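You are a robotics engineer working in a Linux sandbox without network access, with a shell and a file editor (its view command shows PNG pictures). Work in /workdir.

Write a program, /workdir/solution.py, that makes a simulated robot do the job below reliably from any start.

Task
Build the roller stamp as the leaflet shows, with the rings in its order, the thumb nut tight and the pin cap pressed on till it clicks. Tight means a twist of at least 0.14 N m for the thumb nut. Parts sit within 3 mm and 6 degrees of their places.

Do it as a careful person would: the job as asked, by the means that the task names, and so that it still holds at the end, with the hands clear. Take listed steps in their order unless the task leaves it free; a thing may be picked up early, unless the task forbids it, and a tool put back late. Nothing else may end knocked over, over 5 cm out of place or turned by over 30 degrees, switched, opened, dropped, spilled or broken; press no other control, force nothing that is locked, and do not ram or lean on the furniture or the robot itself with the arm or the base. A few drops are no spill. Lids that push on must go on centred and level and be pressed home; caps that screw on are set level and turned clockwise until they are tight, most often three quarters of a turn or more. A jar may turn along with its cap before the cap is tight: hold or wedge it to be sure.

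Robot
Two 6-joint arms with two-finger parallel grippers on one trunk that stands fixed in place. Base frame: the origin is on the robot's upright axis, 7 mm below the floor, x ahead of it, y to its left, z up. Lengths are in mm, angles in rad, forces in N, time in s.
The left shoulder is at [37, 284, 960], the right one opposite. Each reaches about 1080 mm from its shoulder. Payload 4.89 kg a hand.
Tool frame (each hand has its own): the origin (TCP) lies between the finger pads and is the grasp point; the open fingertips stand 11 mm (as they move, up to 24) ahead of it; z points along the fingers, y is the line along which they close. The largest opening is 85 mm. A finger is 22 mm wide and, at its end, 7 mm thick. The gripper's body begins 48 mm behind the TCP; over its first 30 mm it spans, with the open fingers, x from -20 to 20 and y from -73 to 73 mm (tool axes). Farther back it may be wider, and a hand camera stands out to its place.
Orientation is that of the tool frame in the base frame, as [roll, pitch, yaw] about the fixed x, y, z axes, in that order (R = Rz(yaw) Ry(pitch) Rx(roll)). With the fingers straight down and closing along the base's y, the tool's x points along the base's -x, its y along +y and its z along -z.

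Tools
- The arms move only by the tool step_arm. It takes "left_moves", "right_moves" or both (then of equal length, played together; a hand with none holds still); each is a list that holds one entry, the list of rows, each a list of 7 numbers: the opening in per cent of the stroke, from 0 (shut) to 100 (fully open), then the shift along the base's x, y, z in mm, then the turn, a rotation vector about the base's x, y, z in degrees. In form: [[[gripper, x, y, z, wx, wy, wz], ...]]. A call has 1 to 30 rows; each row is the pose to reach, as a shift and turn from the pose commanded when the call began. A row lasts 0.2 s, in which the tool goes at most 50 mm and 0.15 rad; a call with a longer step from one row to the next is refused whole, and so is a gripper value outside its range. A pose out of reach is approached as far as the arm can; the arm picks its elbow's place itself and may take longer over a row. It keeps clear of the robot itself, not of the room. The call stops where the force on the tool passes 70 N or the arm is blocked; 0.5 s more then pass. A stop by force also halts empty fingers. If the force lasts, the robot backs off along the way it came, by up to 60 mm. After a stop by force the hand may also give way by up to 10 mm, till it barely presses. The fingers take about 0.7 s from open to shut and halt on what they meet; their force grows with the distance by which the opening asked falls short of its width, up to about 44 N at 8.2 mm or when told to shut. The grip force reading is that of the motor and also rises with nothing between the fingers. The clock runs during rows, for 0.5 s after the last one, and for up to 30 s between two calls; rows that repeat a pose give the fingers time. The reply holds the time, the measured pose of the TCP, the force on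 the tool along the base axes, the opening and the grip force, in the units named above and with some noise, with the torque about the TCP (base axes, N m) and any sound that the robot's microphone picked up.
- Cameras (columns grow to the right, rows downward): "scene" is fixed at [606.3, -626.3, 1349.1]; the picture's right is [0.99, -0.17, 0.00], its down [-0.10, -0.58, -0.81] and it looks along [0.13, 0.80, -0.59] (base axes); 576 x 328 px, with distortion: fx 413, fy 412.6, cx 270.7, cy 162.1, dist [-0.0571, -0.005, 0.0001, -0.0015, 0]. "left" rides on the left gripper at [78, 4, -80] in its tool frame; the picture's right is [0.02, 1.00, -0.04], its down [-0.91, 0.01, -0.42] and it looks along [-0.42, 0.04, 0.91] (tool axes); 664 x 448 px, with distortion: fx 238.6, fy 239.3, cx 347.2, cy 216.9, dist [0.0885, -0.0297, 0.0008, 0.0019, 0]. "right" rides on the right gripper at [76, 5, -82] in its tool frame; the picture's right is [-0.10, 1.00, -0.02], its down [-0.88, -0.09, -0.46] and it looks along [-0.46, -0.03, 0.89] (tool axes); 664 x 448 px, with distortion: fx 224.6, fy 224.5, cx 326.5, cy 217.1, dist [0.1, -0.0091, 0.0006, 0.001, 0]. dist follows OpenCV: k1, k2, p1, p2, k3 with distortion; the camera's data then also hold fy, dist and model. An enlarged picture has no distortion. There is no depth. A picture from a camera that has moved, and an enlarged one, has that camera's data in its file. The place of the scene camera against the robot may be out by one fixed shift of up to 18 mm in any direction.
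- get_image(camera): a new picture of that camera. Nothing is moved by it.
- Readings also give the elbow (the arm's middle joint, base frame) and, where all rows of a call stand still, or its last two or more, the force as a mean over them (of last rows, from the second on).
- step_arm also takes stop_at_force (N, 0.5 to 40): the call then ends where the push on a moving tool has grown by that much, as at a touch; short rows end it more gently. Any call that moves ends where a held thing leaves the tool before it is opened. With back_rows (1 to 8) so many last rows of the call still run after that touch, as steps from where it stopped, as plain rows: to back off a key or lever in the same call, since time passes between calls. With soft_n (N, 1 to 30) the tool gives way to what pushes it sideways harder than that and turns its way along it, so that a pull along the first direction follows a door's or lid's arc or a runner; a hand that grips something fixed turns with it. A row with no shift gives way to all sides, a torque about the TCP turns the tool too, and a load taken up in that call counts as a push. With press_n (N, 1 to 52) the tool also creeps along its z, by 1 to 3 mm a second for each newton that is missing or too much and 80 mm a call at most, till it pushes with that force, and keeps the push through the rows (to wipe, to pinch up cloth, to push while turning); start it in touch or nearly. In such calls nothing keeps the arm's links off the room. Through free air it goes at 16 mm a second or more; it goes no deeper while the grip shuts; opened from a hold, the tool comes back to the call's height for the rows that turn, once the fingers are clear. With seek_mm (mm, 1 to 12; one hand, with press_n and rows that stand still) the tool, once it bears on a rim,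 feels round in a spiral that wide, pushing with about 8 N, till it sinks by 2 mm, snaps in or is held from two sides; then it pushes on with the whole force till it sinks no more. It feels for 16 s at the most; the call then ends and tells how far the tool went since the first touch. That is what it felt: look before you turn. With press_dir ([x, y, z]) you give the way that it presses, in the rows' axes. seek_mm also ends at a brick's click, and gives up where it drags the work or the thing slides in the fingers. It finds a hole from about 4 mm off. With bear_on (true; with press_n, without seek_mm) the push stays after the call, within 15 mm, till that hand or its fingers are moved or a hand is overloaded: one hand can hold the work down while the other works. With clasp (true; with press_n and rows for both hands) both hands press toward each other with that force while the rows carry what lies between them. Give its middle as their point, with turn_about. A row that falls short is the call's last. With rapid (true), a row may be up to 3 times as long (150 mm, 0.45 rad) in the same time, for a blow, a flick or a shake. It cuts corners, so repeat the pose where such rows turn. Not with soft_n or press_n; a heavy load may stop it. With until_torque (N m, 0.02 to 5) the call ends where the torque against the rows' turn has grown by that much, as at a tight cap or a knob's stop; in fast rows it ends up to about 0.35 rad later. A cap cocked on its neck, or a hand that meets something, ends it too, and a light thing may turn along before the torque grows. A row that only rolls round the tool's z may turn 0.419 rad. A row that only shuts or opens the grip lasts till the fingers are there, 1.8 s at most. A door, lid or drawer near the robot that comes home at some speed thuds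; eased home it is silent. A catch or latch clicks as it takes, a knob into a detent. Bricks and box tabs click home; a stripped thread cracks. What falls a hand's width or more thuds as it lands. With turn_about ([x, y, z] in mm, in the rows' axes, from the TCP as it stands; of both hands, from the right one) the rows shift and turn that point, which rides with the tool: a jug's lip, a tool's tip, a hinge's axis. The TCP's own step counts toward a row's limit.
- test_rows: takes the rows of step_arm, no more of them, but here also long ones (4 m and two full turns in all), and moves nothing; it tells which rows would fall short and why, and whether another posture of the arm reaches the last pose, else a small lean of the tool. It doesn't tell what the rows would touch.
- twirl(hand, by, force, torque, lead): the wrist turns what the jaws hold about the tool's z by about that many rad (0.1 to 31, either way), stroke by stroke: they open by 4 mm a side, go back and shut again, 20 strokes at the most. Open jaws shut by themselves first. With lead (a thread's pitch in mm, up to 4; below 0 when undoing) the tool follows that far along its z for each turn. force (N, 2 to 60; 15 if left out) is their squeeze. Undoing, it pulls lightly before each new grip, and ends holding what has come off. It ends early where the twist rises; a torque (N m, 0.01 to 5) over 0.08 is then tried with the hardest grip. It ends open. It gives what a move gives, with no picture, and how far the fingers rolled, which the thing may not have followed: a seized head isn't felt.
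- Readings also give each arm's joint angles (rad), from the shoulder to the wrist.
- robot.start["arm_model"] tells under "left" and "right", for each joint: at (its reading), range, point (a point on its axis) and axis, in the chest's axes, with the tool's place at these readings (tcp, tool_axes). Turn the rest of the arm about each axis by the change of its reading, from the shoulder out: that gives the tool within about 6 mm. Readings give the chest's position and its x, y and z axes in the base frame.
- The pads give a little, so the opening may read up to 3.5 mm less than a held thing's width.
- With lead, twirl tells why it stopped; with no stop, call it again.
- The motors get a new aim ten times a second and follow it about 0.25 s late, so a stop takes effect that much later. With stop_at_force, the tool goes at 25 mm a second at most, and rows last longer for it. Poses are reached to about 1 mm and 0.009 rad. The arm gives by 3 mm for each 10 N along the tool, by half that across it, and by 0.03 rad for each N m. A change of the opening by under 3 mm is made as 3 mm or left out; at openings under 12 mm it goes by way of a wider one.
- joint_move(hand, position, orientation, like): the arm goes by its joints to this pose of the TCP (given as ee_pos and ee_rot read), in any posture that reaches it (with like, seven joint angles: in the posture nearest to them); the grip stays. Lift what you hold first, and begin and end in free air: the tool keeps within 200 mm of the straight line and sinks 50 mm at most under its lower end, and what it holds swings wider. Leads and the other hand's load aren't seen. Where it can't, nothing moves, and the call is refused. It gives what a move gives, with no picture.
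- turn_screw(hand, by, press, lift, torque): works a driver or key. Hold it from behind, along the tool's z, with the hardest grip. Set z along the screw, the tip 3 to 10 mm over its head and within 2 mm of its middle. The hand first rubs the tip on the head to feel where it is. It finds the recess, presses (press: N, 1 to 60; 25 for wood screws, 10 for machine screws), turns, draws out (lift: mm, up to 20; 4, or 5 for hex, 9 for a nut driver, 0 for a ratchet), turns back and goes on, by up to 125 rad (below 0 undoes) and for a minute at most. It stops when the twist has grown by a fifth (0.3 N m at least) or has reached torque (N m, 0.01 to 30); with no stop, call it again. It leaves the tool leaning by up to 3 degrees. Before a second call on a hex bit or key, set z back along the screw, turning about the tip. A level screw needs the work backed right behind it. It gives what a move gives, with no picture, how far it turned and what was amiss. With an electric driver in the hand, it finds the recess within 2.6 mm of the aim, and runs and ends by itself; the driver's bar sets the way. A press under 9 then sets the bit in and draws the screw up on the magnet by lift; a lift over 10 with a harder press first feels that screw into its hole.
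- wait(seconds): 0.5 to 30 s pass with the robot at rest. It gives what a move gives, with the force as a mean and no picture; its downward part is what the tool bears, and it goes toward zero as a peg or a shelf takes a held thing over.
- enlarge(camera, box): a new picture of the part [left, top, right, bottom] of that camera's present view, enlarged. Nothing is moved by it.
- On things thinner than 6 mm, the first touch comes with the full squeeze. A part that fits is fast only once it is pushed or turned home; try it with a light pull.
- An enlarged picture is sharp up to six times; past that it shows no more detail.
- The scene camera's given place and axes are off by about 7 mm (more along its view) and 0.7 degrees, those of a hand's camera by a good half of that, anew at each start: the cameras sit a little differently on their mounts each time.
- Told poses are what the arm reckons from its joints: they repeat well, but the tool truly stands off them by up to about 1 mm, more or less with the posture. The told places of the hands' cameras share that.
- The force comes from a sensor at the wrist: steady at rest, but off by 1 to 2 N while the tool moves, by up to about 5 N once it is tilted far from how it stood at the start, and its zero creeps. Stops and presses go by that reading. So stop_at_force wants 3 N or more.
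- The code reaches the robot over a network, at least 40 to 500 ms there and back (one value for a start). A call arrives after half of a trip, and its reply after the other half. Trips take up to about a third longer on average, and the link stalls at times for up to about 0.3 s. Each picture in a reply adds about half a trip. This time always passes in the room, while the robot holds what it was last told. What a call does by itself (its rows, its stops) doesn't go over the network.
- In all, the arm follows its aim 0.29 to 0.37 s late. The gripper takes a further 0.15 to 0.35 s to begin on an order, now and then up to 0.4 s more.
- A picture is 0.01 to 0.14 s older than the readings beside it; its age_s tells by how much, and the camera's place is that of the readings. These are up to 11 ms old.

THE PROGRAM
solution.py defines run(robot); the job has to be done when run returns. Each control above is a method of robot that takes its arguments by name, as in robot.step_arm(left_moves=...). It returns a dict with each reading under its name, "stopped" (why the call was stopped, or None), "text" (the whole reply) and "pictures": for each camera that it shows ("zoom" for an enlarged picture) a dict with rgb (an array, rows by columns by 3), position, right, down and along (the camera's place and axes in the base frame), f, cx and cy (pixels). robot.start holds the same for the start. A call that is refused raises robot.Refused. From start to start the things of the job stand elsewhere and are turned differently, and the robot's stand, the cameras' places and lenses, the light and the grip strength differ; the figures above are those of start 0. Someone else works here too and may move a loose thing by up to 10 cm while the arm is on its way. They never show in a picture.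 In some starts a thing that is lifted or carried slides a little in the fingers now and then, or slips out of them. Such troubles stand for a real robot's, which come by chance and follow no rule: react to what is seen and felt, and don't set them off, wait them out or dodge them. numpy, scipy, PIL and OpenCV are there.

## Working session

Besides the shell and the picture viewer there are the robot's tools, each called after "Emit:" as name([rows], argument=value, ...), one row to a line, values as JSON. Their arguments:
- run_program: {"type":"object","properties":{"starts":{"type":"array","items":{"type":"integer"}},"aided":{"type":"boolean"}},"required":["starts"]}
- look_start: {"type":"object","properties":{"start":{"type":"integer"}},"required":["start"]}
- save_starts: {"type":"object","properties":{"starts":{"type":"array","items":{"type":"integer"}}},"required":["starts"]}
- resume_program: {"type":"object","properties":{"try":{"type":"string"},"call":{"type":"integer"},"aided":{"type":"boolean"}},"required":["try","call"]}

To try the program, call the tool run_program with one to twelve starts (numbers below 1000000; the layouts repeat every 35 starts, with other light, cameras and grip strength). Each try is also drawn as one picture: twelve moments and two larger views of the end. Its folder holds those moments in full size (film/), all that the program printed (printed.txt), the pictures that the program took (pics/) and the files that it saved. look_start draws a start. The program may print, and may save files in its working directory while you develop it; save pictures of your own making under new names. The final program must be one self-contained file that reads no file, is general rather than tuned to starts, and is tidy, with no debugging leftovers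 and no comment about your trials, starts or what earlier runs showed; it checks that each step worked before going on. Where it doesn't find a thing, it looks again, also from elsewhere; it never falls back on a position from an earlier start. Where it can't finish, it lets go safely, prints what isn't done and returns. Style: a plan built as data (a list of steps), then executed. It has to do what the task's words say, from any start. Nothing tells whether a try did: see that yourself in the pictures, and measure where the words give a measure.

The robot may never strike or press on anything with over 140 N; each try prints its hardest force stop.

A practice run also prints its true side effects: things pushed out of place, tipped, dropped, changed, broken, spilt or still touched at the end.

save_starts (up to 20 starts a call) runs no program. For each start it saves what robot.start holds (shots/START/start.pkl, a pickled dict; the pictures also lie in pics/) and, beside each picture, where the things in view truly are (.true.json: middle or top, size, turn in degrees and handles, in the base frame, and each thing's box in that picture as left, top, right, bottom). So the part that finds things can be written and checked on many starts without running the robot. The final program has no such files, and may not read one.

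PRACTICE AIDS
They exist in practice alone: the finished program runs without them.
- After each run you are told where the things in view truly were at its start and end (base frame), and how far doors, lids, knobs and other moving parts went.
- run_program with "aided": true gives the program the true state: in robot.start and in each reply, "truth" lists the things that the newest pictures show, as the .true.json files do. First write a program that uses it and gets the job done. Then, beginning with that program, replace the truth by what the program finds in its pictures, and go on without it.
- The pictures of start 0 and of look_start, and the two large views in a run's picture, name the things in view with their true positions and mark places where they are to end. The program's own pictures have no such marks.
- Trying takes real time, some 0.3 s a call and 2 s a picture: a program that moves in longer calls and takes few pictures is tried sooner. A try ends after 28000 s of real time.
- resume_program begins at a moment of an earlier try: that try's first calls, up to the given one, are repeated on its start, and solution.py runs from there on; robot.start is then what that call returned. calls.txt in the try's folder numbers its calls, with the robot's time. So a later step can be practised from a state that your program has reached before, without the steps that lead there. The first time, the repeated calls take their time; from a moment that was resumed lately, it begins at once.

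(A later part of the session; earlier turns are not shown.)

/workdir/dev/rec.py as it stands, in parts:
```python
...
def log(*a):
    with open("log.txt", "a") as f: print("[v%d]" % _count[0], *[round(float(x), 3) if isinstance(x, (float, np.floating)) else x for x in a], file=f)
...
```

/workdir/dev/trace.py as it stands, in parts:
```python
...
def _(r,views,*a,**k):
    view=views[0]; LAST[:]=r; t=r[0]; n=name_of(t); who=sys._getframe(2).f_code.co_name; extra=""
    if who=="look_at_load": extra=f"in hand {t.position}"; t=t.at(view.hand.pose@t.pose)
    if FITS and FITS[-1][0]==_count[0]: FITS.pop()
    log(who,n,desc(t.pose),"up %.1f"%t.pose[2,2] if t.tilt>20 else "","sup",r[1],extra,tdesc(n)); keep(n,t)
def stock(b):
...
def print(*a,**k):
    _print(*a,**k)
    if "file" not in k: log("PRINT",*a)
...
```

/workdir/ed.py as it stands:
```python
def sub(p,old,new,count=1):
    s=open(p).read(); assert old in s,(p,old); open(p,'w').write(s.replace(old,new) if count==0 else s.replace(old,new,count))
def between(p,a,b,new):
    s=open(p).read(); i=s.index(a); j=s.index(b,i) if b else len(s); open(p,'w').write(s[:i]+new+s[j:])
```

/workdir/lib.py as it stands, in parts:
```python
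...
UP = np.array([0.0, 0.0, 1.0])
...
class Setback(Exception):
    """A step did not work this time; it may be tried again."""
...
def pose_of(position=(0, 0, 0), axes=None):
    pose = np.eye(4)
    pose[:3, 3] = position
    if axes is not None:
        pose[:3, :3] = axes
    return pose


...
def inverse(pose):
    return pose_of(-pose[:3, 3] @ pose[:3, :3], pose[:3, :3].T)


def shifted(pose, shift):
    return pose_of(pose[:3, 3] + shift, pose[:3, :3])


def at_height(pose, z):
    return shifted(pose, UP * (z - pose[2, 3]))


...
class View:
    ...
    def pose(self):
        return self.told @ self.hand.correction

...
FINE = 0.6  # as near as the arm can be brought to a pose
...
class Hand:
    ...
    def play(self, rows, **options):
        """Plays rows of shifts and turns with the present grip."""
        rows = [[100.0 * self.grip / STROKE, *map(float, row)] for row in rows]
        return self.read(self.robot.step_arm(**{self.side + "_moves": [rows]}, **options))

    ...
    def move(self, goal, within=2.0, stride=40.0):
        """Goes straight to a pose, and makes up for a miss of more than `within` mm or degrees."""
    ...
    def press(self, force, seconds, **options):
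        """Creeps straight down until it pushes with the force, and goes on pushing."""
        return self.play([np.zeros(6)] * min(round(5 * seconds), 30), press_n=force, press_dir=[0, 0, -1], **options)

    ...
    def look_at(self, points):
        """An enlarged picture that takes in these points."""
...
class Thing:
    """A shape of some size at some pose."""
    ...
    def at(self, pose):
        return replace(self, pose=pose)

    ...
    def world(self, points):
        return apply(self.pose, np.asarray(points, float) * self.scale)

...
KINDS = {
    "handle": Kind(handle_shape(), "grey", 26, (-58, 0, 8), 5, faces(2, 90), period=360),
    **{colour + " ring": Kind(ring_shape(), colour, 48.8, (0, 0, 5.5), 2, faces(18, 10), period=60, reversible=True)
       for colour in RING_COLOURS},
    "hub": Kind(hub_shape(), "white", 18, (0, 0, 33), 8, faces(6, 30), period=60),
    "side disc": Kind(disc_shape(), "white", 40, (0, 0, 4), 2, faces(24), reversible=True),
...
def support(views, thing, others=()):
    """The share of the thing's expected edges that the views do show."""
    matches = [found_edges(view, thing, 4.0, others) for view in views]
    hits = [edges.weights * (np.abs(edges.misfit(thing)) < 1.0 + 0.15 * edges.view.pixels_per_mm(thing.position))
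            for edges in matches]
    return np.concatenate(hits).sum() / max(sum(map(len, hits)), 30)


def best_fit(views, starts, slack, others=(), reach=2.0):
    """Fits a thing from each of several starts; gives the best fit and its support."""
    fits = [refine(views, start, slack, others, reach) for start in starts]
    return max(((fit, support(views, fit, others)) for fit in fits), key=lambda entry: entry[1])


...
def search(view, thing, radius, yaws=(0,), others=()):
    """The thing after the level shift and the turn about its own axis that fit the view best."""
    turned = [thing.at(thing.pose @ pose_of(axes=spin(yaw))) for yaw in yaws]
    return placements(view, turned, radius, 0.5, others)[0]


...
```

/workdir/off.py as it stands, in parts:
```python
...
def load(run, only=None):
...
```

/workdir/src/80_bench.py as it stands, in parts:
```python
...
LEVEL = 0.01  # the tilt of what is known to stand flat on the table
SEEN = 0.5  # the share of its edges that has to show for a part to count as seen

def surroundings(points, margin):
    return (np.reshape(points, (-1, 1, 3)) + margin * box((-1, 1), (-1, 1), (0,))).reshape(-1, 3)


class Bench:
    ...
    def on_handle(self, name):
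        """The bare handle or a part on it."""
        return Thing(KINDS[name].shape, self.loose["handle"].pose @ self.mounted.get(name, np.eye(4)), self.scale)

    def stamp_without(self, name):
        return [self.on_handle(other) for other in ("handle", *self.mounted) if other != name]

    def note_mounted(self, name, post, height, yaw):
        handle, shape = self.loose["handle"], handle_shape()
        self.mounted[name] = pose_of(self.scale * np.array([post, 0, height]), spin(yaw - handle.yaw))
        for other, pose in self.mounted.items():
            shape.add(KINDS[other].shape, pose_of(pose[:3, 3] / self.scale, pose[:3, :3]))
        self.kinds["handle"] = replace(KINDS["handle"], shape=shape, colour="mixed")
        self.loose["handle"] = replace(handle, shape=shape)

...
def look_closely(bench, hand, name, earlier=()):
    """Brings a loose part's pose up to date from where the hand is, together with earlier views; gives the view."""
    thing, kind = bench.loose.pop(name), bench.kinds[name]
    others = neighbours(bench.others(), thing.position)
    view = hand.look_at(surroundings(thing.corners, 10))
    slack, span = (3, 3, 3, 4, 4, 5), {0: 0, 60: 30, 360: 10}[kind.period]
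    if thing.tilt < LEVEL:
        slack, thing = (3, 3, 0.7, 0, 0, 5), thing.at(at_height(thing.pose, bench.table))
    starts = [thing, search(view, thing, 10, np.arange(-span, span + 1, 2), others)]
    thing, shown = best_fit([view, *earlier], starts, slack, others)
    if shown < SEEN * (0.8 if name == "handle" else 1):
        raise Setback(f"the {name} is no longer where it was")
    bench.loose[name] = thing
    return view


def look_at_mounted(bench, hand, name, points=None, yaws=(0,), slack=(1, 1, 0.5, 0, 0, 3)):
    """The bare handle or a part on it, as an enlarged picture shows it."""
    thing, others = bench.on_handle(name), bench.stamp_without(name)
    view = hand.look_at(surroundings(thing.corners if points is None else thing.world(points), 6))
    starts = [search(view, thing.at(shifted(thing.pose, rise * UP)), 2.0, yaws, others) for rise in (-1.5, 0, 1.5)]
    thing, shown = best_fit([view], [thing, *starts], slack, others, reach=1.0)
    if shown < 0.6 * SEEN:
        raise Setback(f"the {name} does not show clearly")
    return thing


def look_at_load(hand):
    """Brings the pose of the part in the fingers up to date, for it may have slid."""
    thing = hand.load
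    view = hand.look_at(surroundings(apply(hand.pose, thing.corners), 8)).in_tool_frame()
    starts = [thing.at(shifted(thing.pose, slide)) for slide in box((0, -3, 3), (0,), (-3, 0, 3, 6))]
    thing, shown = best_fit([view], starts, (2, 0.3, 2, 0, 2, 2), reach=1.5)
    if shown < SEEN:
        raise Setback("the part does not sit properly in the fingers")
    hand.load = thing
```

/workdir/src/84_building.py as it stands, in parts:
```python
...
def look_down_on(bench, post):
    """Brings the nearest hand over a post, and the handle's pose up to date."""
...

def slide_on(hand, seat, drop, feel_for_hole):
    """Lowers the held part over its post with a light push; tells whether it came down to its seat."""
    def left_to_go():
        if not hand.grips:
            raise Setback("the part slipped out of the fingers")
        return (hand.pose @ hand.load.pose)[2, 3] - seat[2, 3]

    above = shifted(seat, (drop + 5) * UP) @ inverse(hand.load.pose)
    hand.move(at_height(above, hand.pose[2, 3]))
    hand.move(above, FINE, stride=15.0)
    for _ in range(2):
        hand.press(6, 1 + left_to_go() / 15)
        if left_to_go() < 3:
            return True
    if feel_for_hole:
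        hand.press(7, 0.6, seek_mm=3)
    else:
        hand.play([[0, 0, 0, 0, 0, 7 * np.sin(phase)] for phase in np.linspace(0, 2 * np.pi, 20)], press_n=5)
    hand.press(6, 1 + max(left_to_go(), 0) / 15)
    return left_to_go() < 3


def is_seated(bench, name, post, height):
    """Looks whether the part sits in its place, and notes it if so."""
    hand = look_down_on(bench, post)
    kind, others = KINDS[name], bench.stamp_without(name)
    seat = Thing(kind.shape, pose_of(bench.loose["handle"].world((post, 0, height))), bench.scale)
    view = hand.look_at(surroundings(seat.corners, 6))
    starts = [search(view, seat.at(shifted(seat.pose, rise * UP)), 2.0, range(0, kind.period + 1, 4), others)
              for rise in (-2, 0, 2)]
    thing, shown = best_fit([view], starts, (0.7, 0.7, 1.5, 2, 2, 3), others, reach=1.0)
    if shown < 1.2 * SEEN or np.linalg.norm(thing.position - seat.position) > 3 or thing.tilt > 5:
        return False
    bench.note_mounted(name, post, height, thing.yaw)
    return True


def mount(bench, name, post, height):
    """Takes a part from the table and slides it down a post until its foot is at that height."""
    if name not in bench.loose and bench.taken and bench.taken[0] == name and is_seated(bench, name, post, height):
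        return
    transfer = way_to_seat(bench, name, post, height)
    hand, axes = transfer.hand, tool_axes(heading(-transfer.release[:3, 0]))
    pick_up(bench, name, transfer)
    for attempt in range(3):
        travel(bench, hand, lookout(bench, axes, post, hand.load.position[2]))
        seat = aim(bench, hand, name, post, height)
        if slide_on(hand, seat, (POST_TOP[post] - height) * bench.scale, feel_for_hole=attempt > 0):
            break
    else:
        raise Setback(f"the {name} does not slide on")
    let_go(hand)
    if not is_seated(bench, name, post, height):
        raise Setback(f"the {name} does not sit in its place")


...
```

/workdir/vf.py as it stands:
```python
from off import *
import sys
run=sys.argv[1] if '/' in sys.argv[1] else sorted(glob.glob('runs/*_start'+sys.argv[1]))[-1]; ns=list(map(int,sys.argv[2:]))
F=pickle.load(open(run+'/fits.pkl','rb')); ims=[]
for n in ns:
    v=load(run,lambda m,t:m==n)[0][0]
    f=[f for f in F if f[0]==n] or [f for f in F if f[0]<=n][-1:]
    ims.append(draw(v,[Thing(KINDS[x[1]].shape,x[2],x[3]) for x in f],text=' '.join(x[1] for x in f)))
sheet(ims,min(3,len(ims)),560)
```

View /workdir/m1.png

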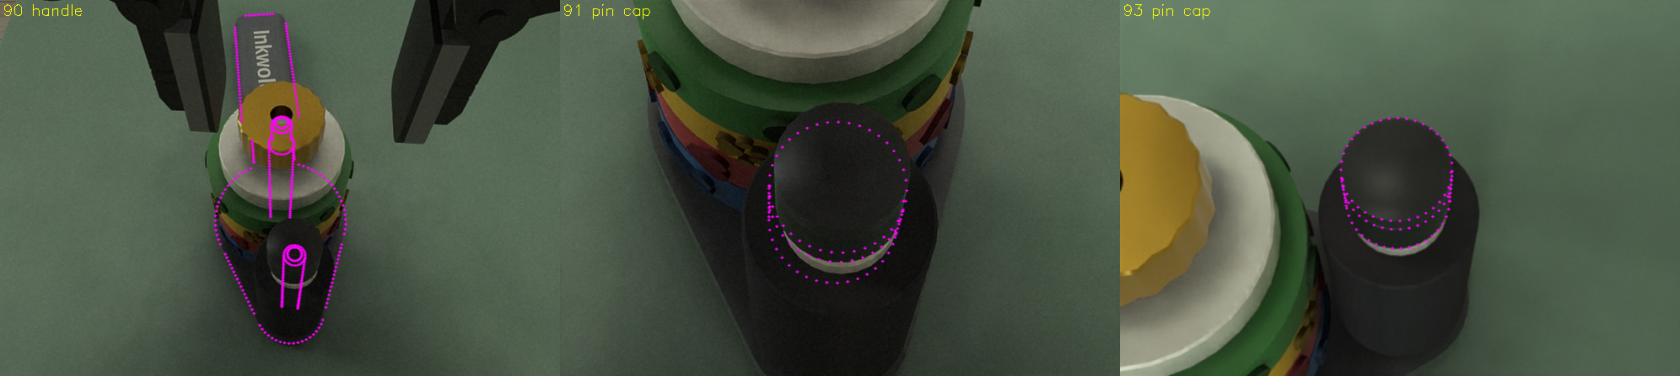

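```bash
cd /workdir && python - <<'EOF'
from ed import *
sub('src/80_bench.py','''    thing, shown = best_fit([view, *earlier], starts, slack, others)
    if shown < SEEN * (0.8 if name == "handle" else 1):
''','''    thing, _ = best_fit([view, *earlier], starts, slack, others)
    if support([view], thing, others) < SEEN * (0.8 if name == "handle" else 1):
''')
between('src/80_bench.py','def look_at_mounted(','def look_at_load','''def fit_on_stamp(view, thing, yaws, slack, others):
    """Fits a thing whose place is known to within a few mm; gives the fit and its support."""
    starts = [thing.at(shifted(thing.pose, rise * UP)) for rise in (-1.5, 0, 1.5)]
    return best_fit([view], starts + [search(view, start, 2.0, yaws, others) for start in starts], slack, others, reach=1.0)


def look_at_mounted(bench, hand, name, points=None, yaws=(0,), slack=(1, 1, 0.5, 0, 0, 3)):
    """The bare handle or a part on it, as an enlarged picture shows it."""
    thing = bench.on_handle(name)
    view = hand.look_at(surroundings(thing.corners if points is None else thing.world(points), 6))
    thing, shown = fit_on_stamp(view, thing, yaws, slack, bench.stamp_without(name))
    if shown < 0.6 * SEEN:
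        raise Setback(f"the {name} does not show clearly")
    return thing


''')
between('src/84_building.py','def slide_on(','def mount(','''def slide_on(hand, seat, drop, feel_for_hole):
    """Lowers the held part over its post with a light push; tells whether it came down to its seat."""
    def left_to_go():
        if not hand.grips:
            raise Setback("the part slipped out of the fingers")
        return (hand.pose @ hand.load.pose)[2, 3] - seat[2, 3]

    def sinks_home():
        before = np.inf
        while 1 < left_to_go() < before - 1:
            before = left_to_go()
            hand.press(6, 1.5 + before / 15)
        return left_to_go() < 3

    above = shifted(seat, (drop + 5) * UP) @ inverse(hand.load.pose)
    hand.move(at_height(above, hand.pose[2, 3]))
    hand.move(above, FINE, stride=15.0)
    if sinks_home():
        return True
    if feel_for_hole:
        hand.press(7, 0.6, seek_mm=3)
    else:
        hand.play([[0, 0, 0, 0, 0, 7 * np.sin(phase)] for phase in np.linspace(0, 2 * np.pi, 20)], press_n=5)
    return sinks_home()


def is_seated(bench, name, post, height):
    """Looks whether the part sits in its place, and notes it if so."""
    hand, kind = look_down_on(bench, post), KINDS[name]
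    seat = Thing(kind.shape, pose_of(bench.loose["handle"].world((post, 0, height))), bench.scale)
    view = hand.look_at(surroundings(seat.corners, 6))
    thing, shown = fit_on_stamp(view, seat, range(0, kind.period + 1, 4), (0.7, 0.7, 1.5, 2, 2, 3), bench.stamp_without(name))
    if shown < 1.2 * SEEN or np.linalg.norm(thing.position - seat.position) > 3 or thing.tilt > 5:
        return False
    bench.note_mounted(name, post, height, thing.yaw)
    return True


''')
sub('dev/trace.py','''who=sys._getframe(2).f_code.co_name; extra=""
''','''who=sys._getframe(2).f_code.co_name; extra=""
    if who=="fit_on_stamp": who=sys._getframe(3).f_code.co_name
    if len(views)>1: extra="newest %.2f"%support(views[:1],t,a[2])
''')
EOF
./build.sh dev/rec.py dev/trace.py
cat > stats.py <<'EOF'
import re,glob,sys,collections,numpy as np
np.set_printoptions(precision=2,suppress=True,linewidth=200)
S=collections.defaultdict(list); Z=collections.defaultdict(list); L=collections.defaultdict(list)
for r in sys.argv[1:]:
    last=None
    for l in open(r+'/log.txt'):
        m=re.match(r'\[v(\d+)\] (look_\w+|is_seated) ([a-z ]+) \[.* sup ([\d.]+) *(newest [\d.]+)?',l)
        if m:
            n='ring' if 'ring' in m[3] else m[3]; last=n
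            S[(m[2]+('2' if m[5] else ''),n)].append((float(m[5][7:] if m[5] else m[4]),r.split('start')[1]+':'+m[1]))
        m=re.match(r'\[v(\d+)\] (seated|slid) True \[(.*)\]',l)
        if m: (Z if m[2]=='seated' else L)[last].append(list(map(float,m[3].split())))
for k,v in sorted(S.items()):
    v.sort(); print(*k,len(v),'med %.2f'%v[len(v)//2][0],' '.join('%.2f@%s'%x for x in v[:3]))
for k in Z:
    z=np.array(Z[k]); l=np.array(L[k]); print(k,'seated z',z[:,2].min(),np.median(z[:,2]).round(2),z[:,2].max(),'norm %.1f'%np.linalg.norm(z,axis=1).max(),'slid z',l[:,2].min(),np.median(l[:,2]).round(2),l[:,2].max())
EOF
python stats.py runs/02[78]*; for r in runs/02[78]*; do grep 'nut height' $r/log.txt | awk '{printf "%.1f ",$4}'; grep -h '] twist' $r/log.txt | tr '\n' ' '; echo; done
```

```text
is_seated hub 13 med 0.91 0.17@13:23 0.86@8:24 0.90@140:24
is_seated ink roller 15 med 0.94 0.11@149:112 0.11@149:124 0.19@8:79
is_seated pin cap 15 med 0.91 0.33@24:111 0.39@144:91 0.50@146:141
is_seated ring 51 med 0.93 0.16@149:32 0.50@24:49 0.54@146:52
is_seated side disc 14 med 0.98 0.15@1:90 0.16@24:68 0.98@143:63
is_seated thumb nut 13 med 0.89 0.17@146:80 0.81@13:80 0.85@146:117
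look_at_load hub 12 med 0.92 0.83@8:22 0.85@13:36 0.87@144:22
look_at_load ink roller 13 med 0.88 0.64@144:82 0.72@143:88 0.73@150:95
look_at_load pin cap 12 med 0.84 0.66@146:139 0.71@144:89 0.81@151:92
look_at_load ring 49 med 0.92 0.86@149:63 0.86@149:77 0.87@147:52
look_at_load side disc 13 med 0.94 0.89@146:72 0.92@149:87 0.93@149:84
look_at_load thumb nut 12 med 0.89 0.86@8:64 0.87@149:94 0.87@24:88
look_at_mounted handle 62 med 0.85 0.52@146:114 0.57@149:83 0.59@144:65
look_at_mounted hub 49 med 0.93 0.82@151:28 0.84@8:28 0.84@149:62
look_at_mounted pin cap 24 med 0.94 0.81@144:95 0.83@144:97 0.84@146:145
look_at_mounted thumb nut 104 med 0.88 0.80@151:73 0.80@151:71 0.81@151:76
look_closely handle 318 med 0.70 0.50@144:23 0.51@147:23 0.51@143:89
look_closely hub 34 med 0.95 0.86@144:18 0.86@146:19 0.86@144:19
look_closely ink roller 34 med 0.93 0.75@149:110 0.78@8:77 0.81@143:83
look_closely pin cap 30 med 0.87 0.66@151:89 0.66@151:88 0.79@147:87
look_closely ring 119 med 0.95 0.04@1:35 0.08@149:50 0.14@1:50
look_closely side disc 30 med 0.99 0.86@1:88 0.92@8:54 0.93@1:100
look_closely thumb nut 34 med 0.87 0.77@146:107 0.77@146:108 0.79@151:63
hub seated z -0.37 0.5 2.0 norm 2.1 slid z -2.86 1.09 2.83
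ring seated z -0.27 1.08 1.94 norm 2.0 slid z -1.22 -0.2 2.73
side disc seated z -0.36 0.21 1.52 norm 1.6 slid z -3.21 -0.05 0.99
thumb nut seated z -1.66 -0.52 1.87 norm 2.0 slid z -3.83 -0.38 2.22
ink roller seated z -0.79 -0.3 0.63 norm 1.1 slid z -2.42 -0.26 2.75
pin cap seated z 0.02 1.36 2.07 norm 2.1 slid z -1.32 -0.32 2.34
69.5 68.5 67.9 66.9 66.4 65.7 64.9 64.1 [v122] twist 0.23 grip 32.2 33.5 
71.8 71.7 69.9 69.0 69.0 67.6 67.7 65.9 65.2 65.2 [v92] twist 0.2 grip 21.7 21.5 
71.3 70.1 68.0 67.0 66.1 65.9 64.3 64.9 [v100] twist 0.21 grip 30.5 33.5 
69.6 69.0 67.9 66.9 66.2 65.2 63.9 [v75] twist 0.25 grip 31.2 31.2 
70.6 68.2 68.8 67.8 67.1 66.1 64.4 64.1 62.9 63.1 [v78] twist 0.21 grip 21.1 23.9 
68.2 68.5 67.9 67.0 66.0 65.2 64.5 63.5 62.7 [v81] twist 0.23 grip 36.6 42.0 
69.5 68.5 67.7 66.9 66.0 65.0 64.6 [v77] twist 0.25 grip 24.9 25.6 
71.1 69.6 68.8 67.4 67.2 66.5 65.3 64.5 [v127] twist 0.23 grip 35.3 31.5 
71.5 71.0 70.0 69.3 67.9 67.7 67.0 65.9 64.6 [v79] twist 0.23 grip 27.5 29.3 
70.2 70.3 69.7 69.9 68.9 67.6 66.2 66.3 64.8 64.5 [v108] twist 0.18 grip 21.7 25.7 
70.4 68.7 68.2 67.8 66.9 65.1 64.8 64.6 [v90] twist 0.19 grip 19.0 19.1 
71.6 71.0 69.3 68.9 68.4 67.8 67.3 66.6 65.9 64.4 [v80] twist 0.26 grip 26.0 26.8 
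```

```bash
cd /workdir && grep -h 'is_seated.*ring' runs/02[78]*/log.txt | sed -E 's/.*sup ([0-9.]+).*/\1/' | sort -n | head -8 | tr '\n' ' '; grep -h -A1 -E 'v49\] is_seated' runs/027_start24/log.txt | cut -c1-150;  grep -h -A1 -E 'v52\] is_seated' runs/028_start146/log.txt | cut -c1-150; python vf.py 146 52 53 && cp m2.png m1.png
```

```text
0.158 0.502 0.537 0.831 0.836 0.842 0.853 0.858 [v49] is_seated blue ring [718.   -32.65 784.47] yaw 47.7 tilt [-0.12  0.31]  sup 0.502  TRUE [804.  23.] z [740.0, 751.0] yaw 94.0
[v49] seated False [-0.86  1.33 -3.13]
[v52] is_seated green ring [673.14 -89.36 793.87] yaw 60.0 tilt [-1.   -0.75]  sup 0.537  TRUE [ 628. -137.] z [750.0, 800.0] yaw 23.0 tilt 127
[v52] seated False [-0.12 -1.46  1.4 ]
```

View /workdir/m1.png

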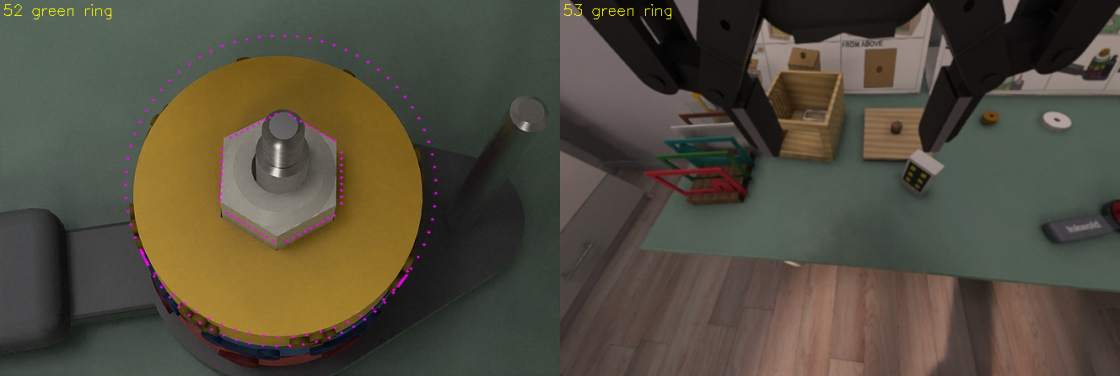

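```bash
cd /workdir && python - <<'EOF'
from ed import *
sub('src/80_bench.py','SEEN = 0.5  # the share of its edges that has to show for a part to count as seen','GLIMPSED, SEEN, CLEARLY_SEEN = 0.4, 0.5, 0.68  # shares of a part\'s edges that show')
sub('src/80_bench.py','SEEN * (0.8 if name == "handle" else 1)','(GLIMPSED if name == "handle" else SEEN)')
sub('src/80_bench.py','0.6 * SEEN','GLIMPSED')
sub('src/84_building.py','1.2 * SEEN','CLEARLY_SEEN')
EOF
./build.sh dev/rec.py dev/trace.py; rm -rf runs/00* runs/01*
```

```text
(no output)
```

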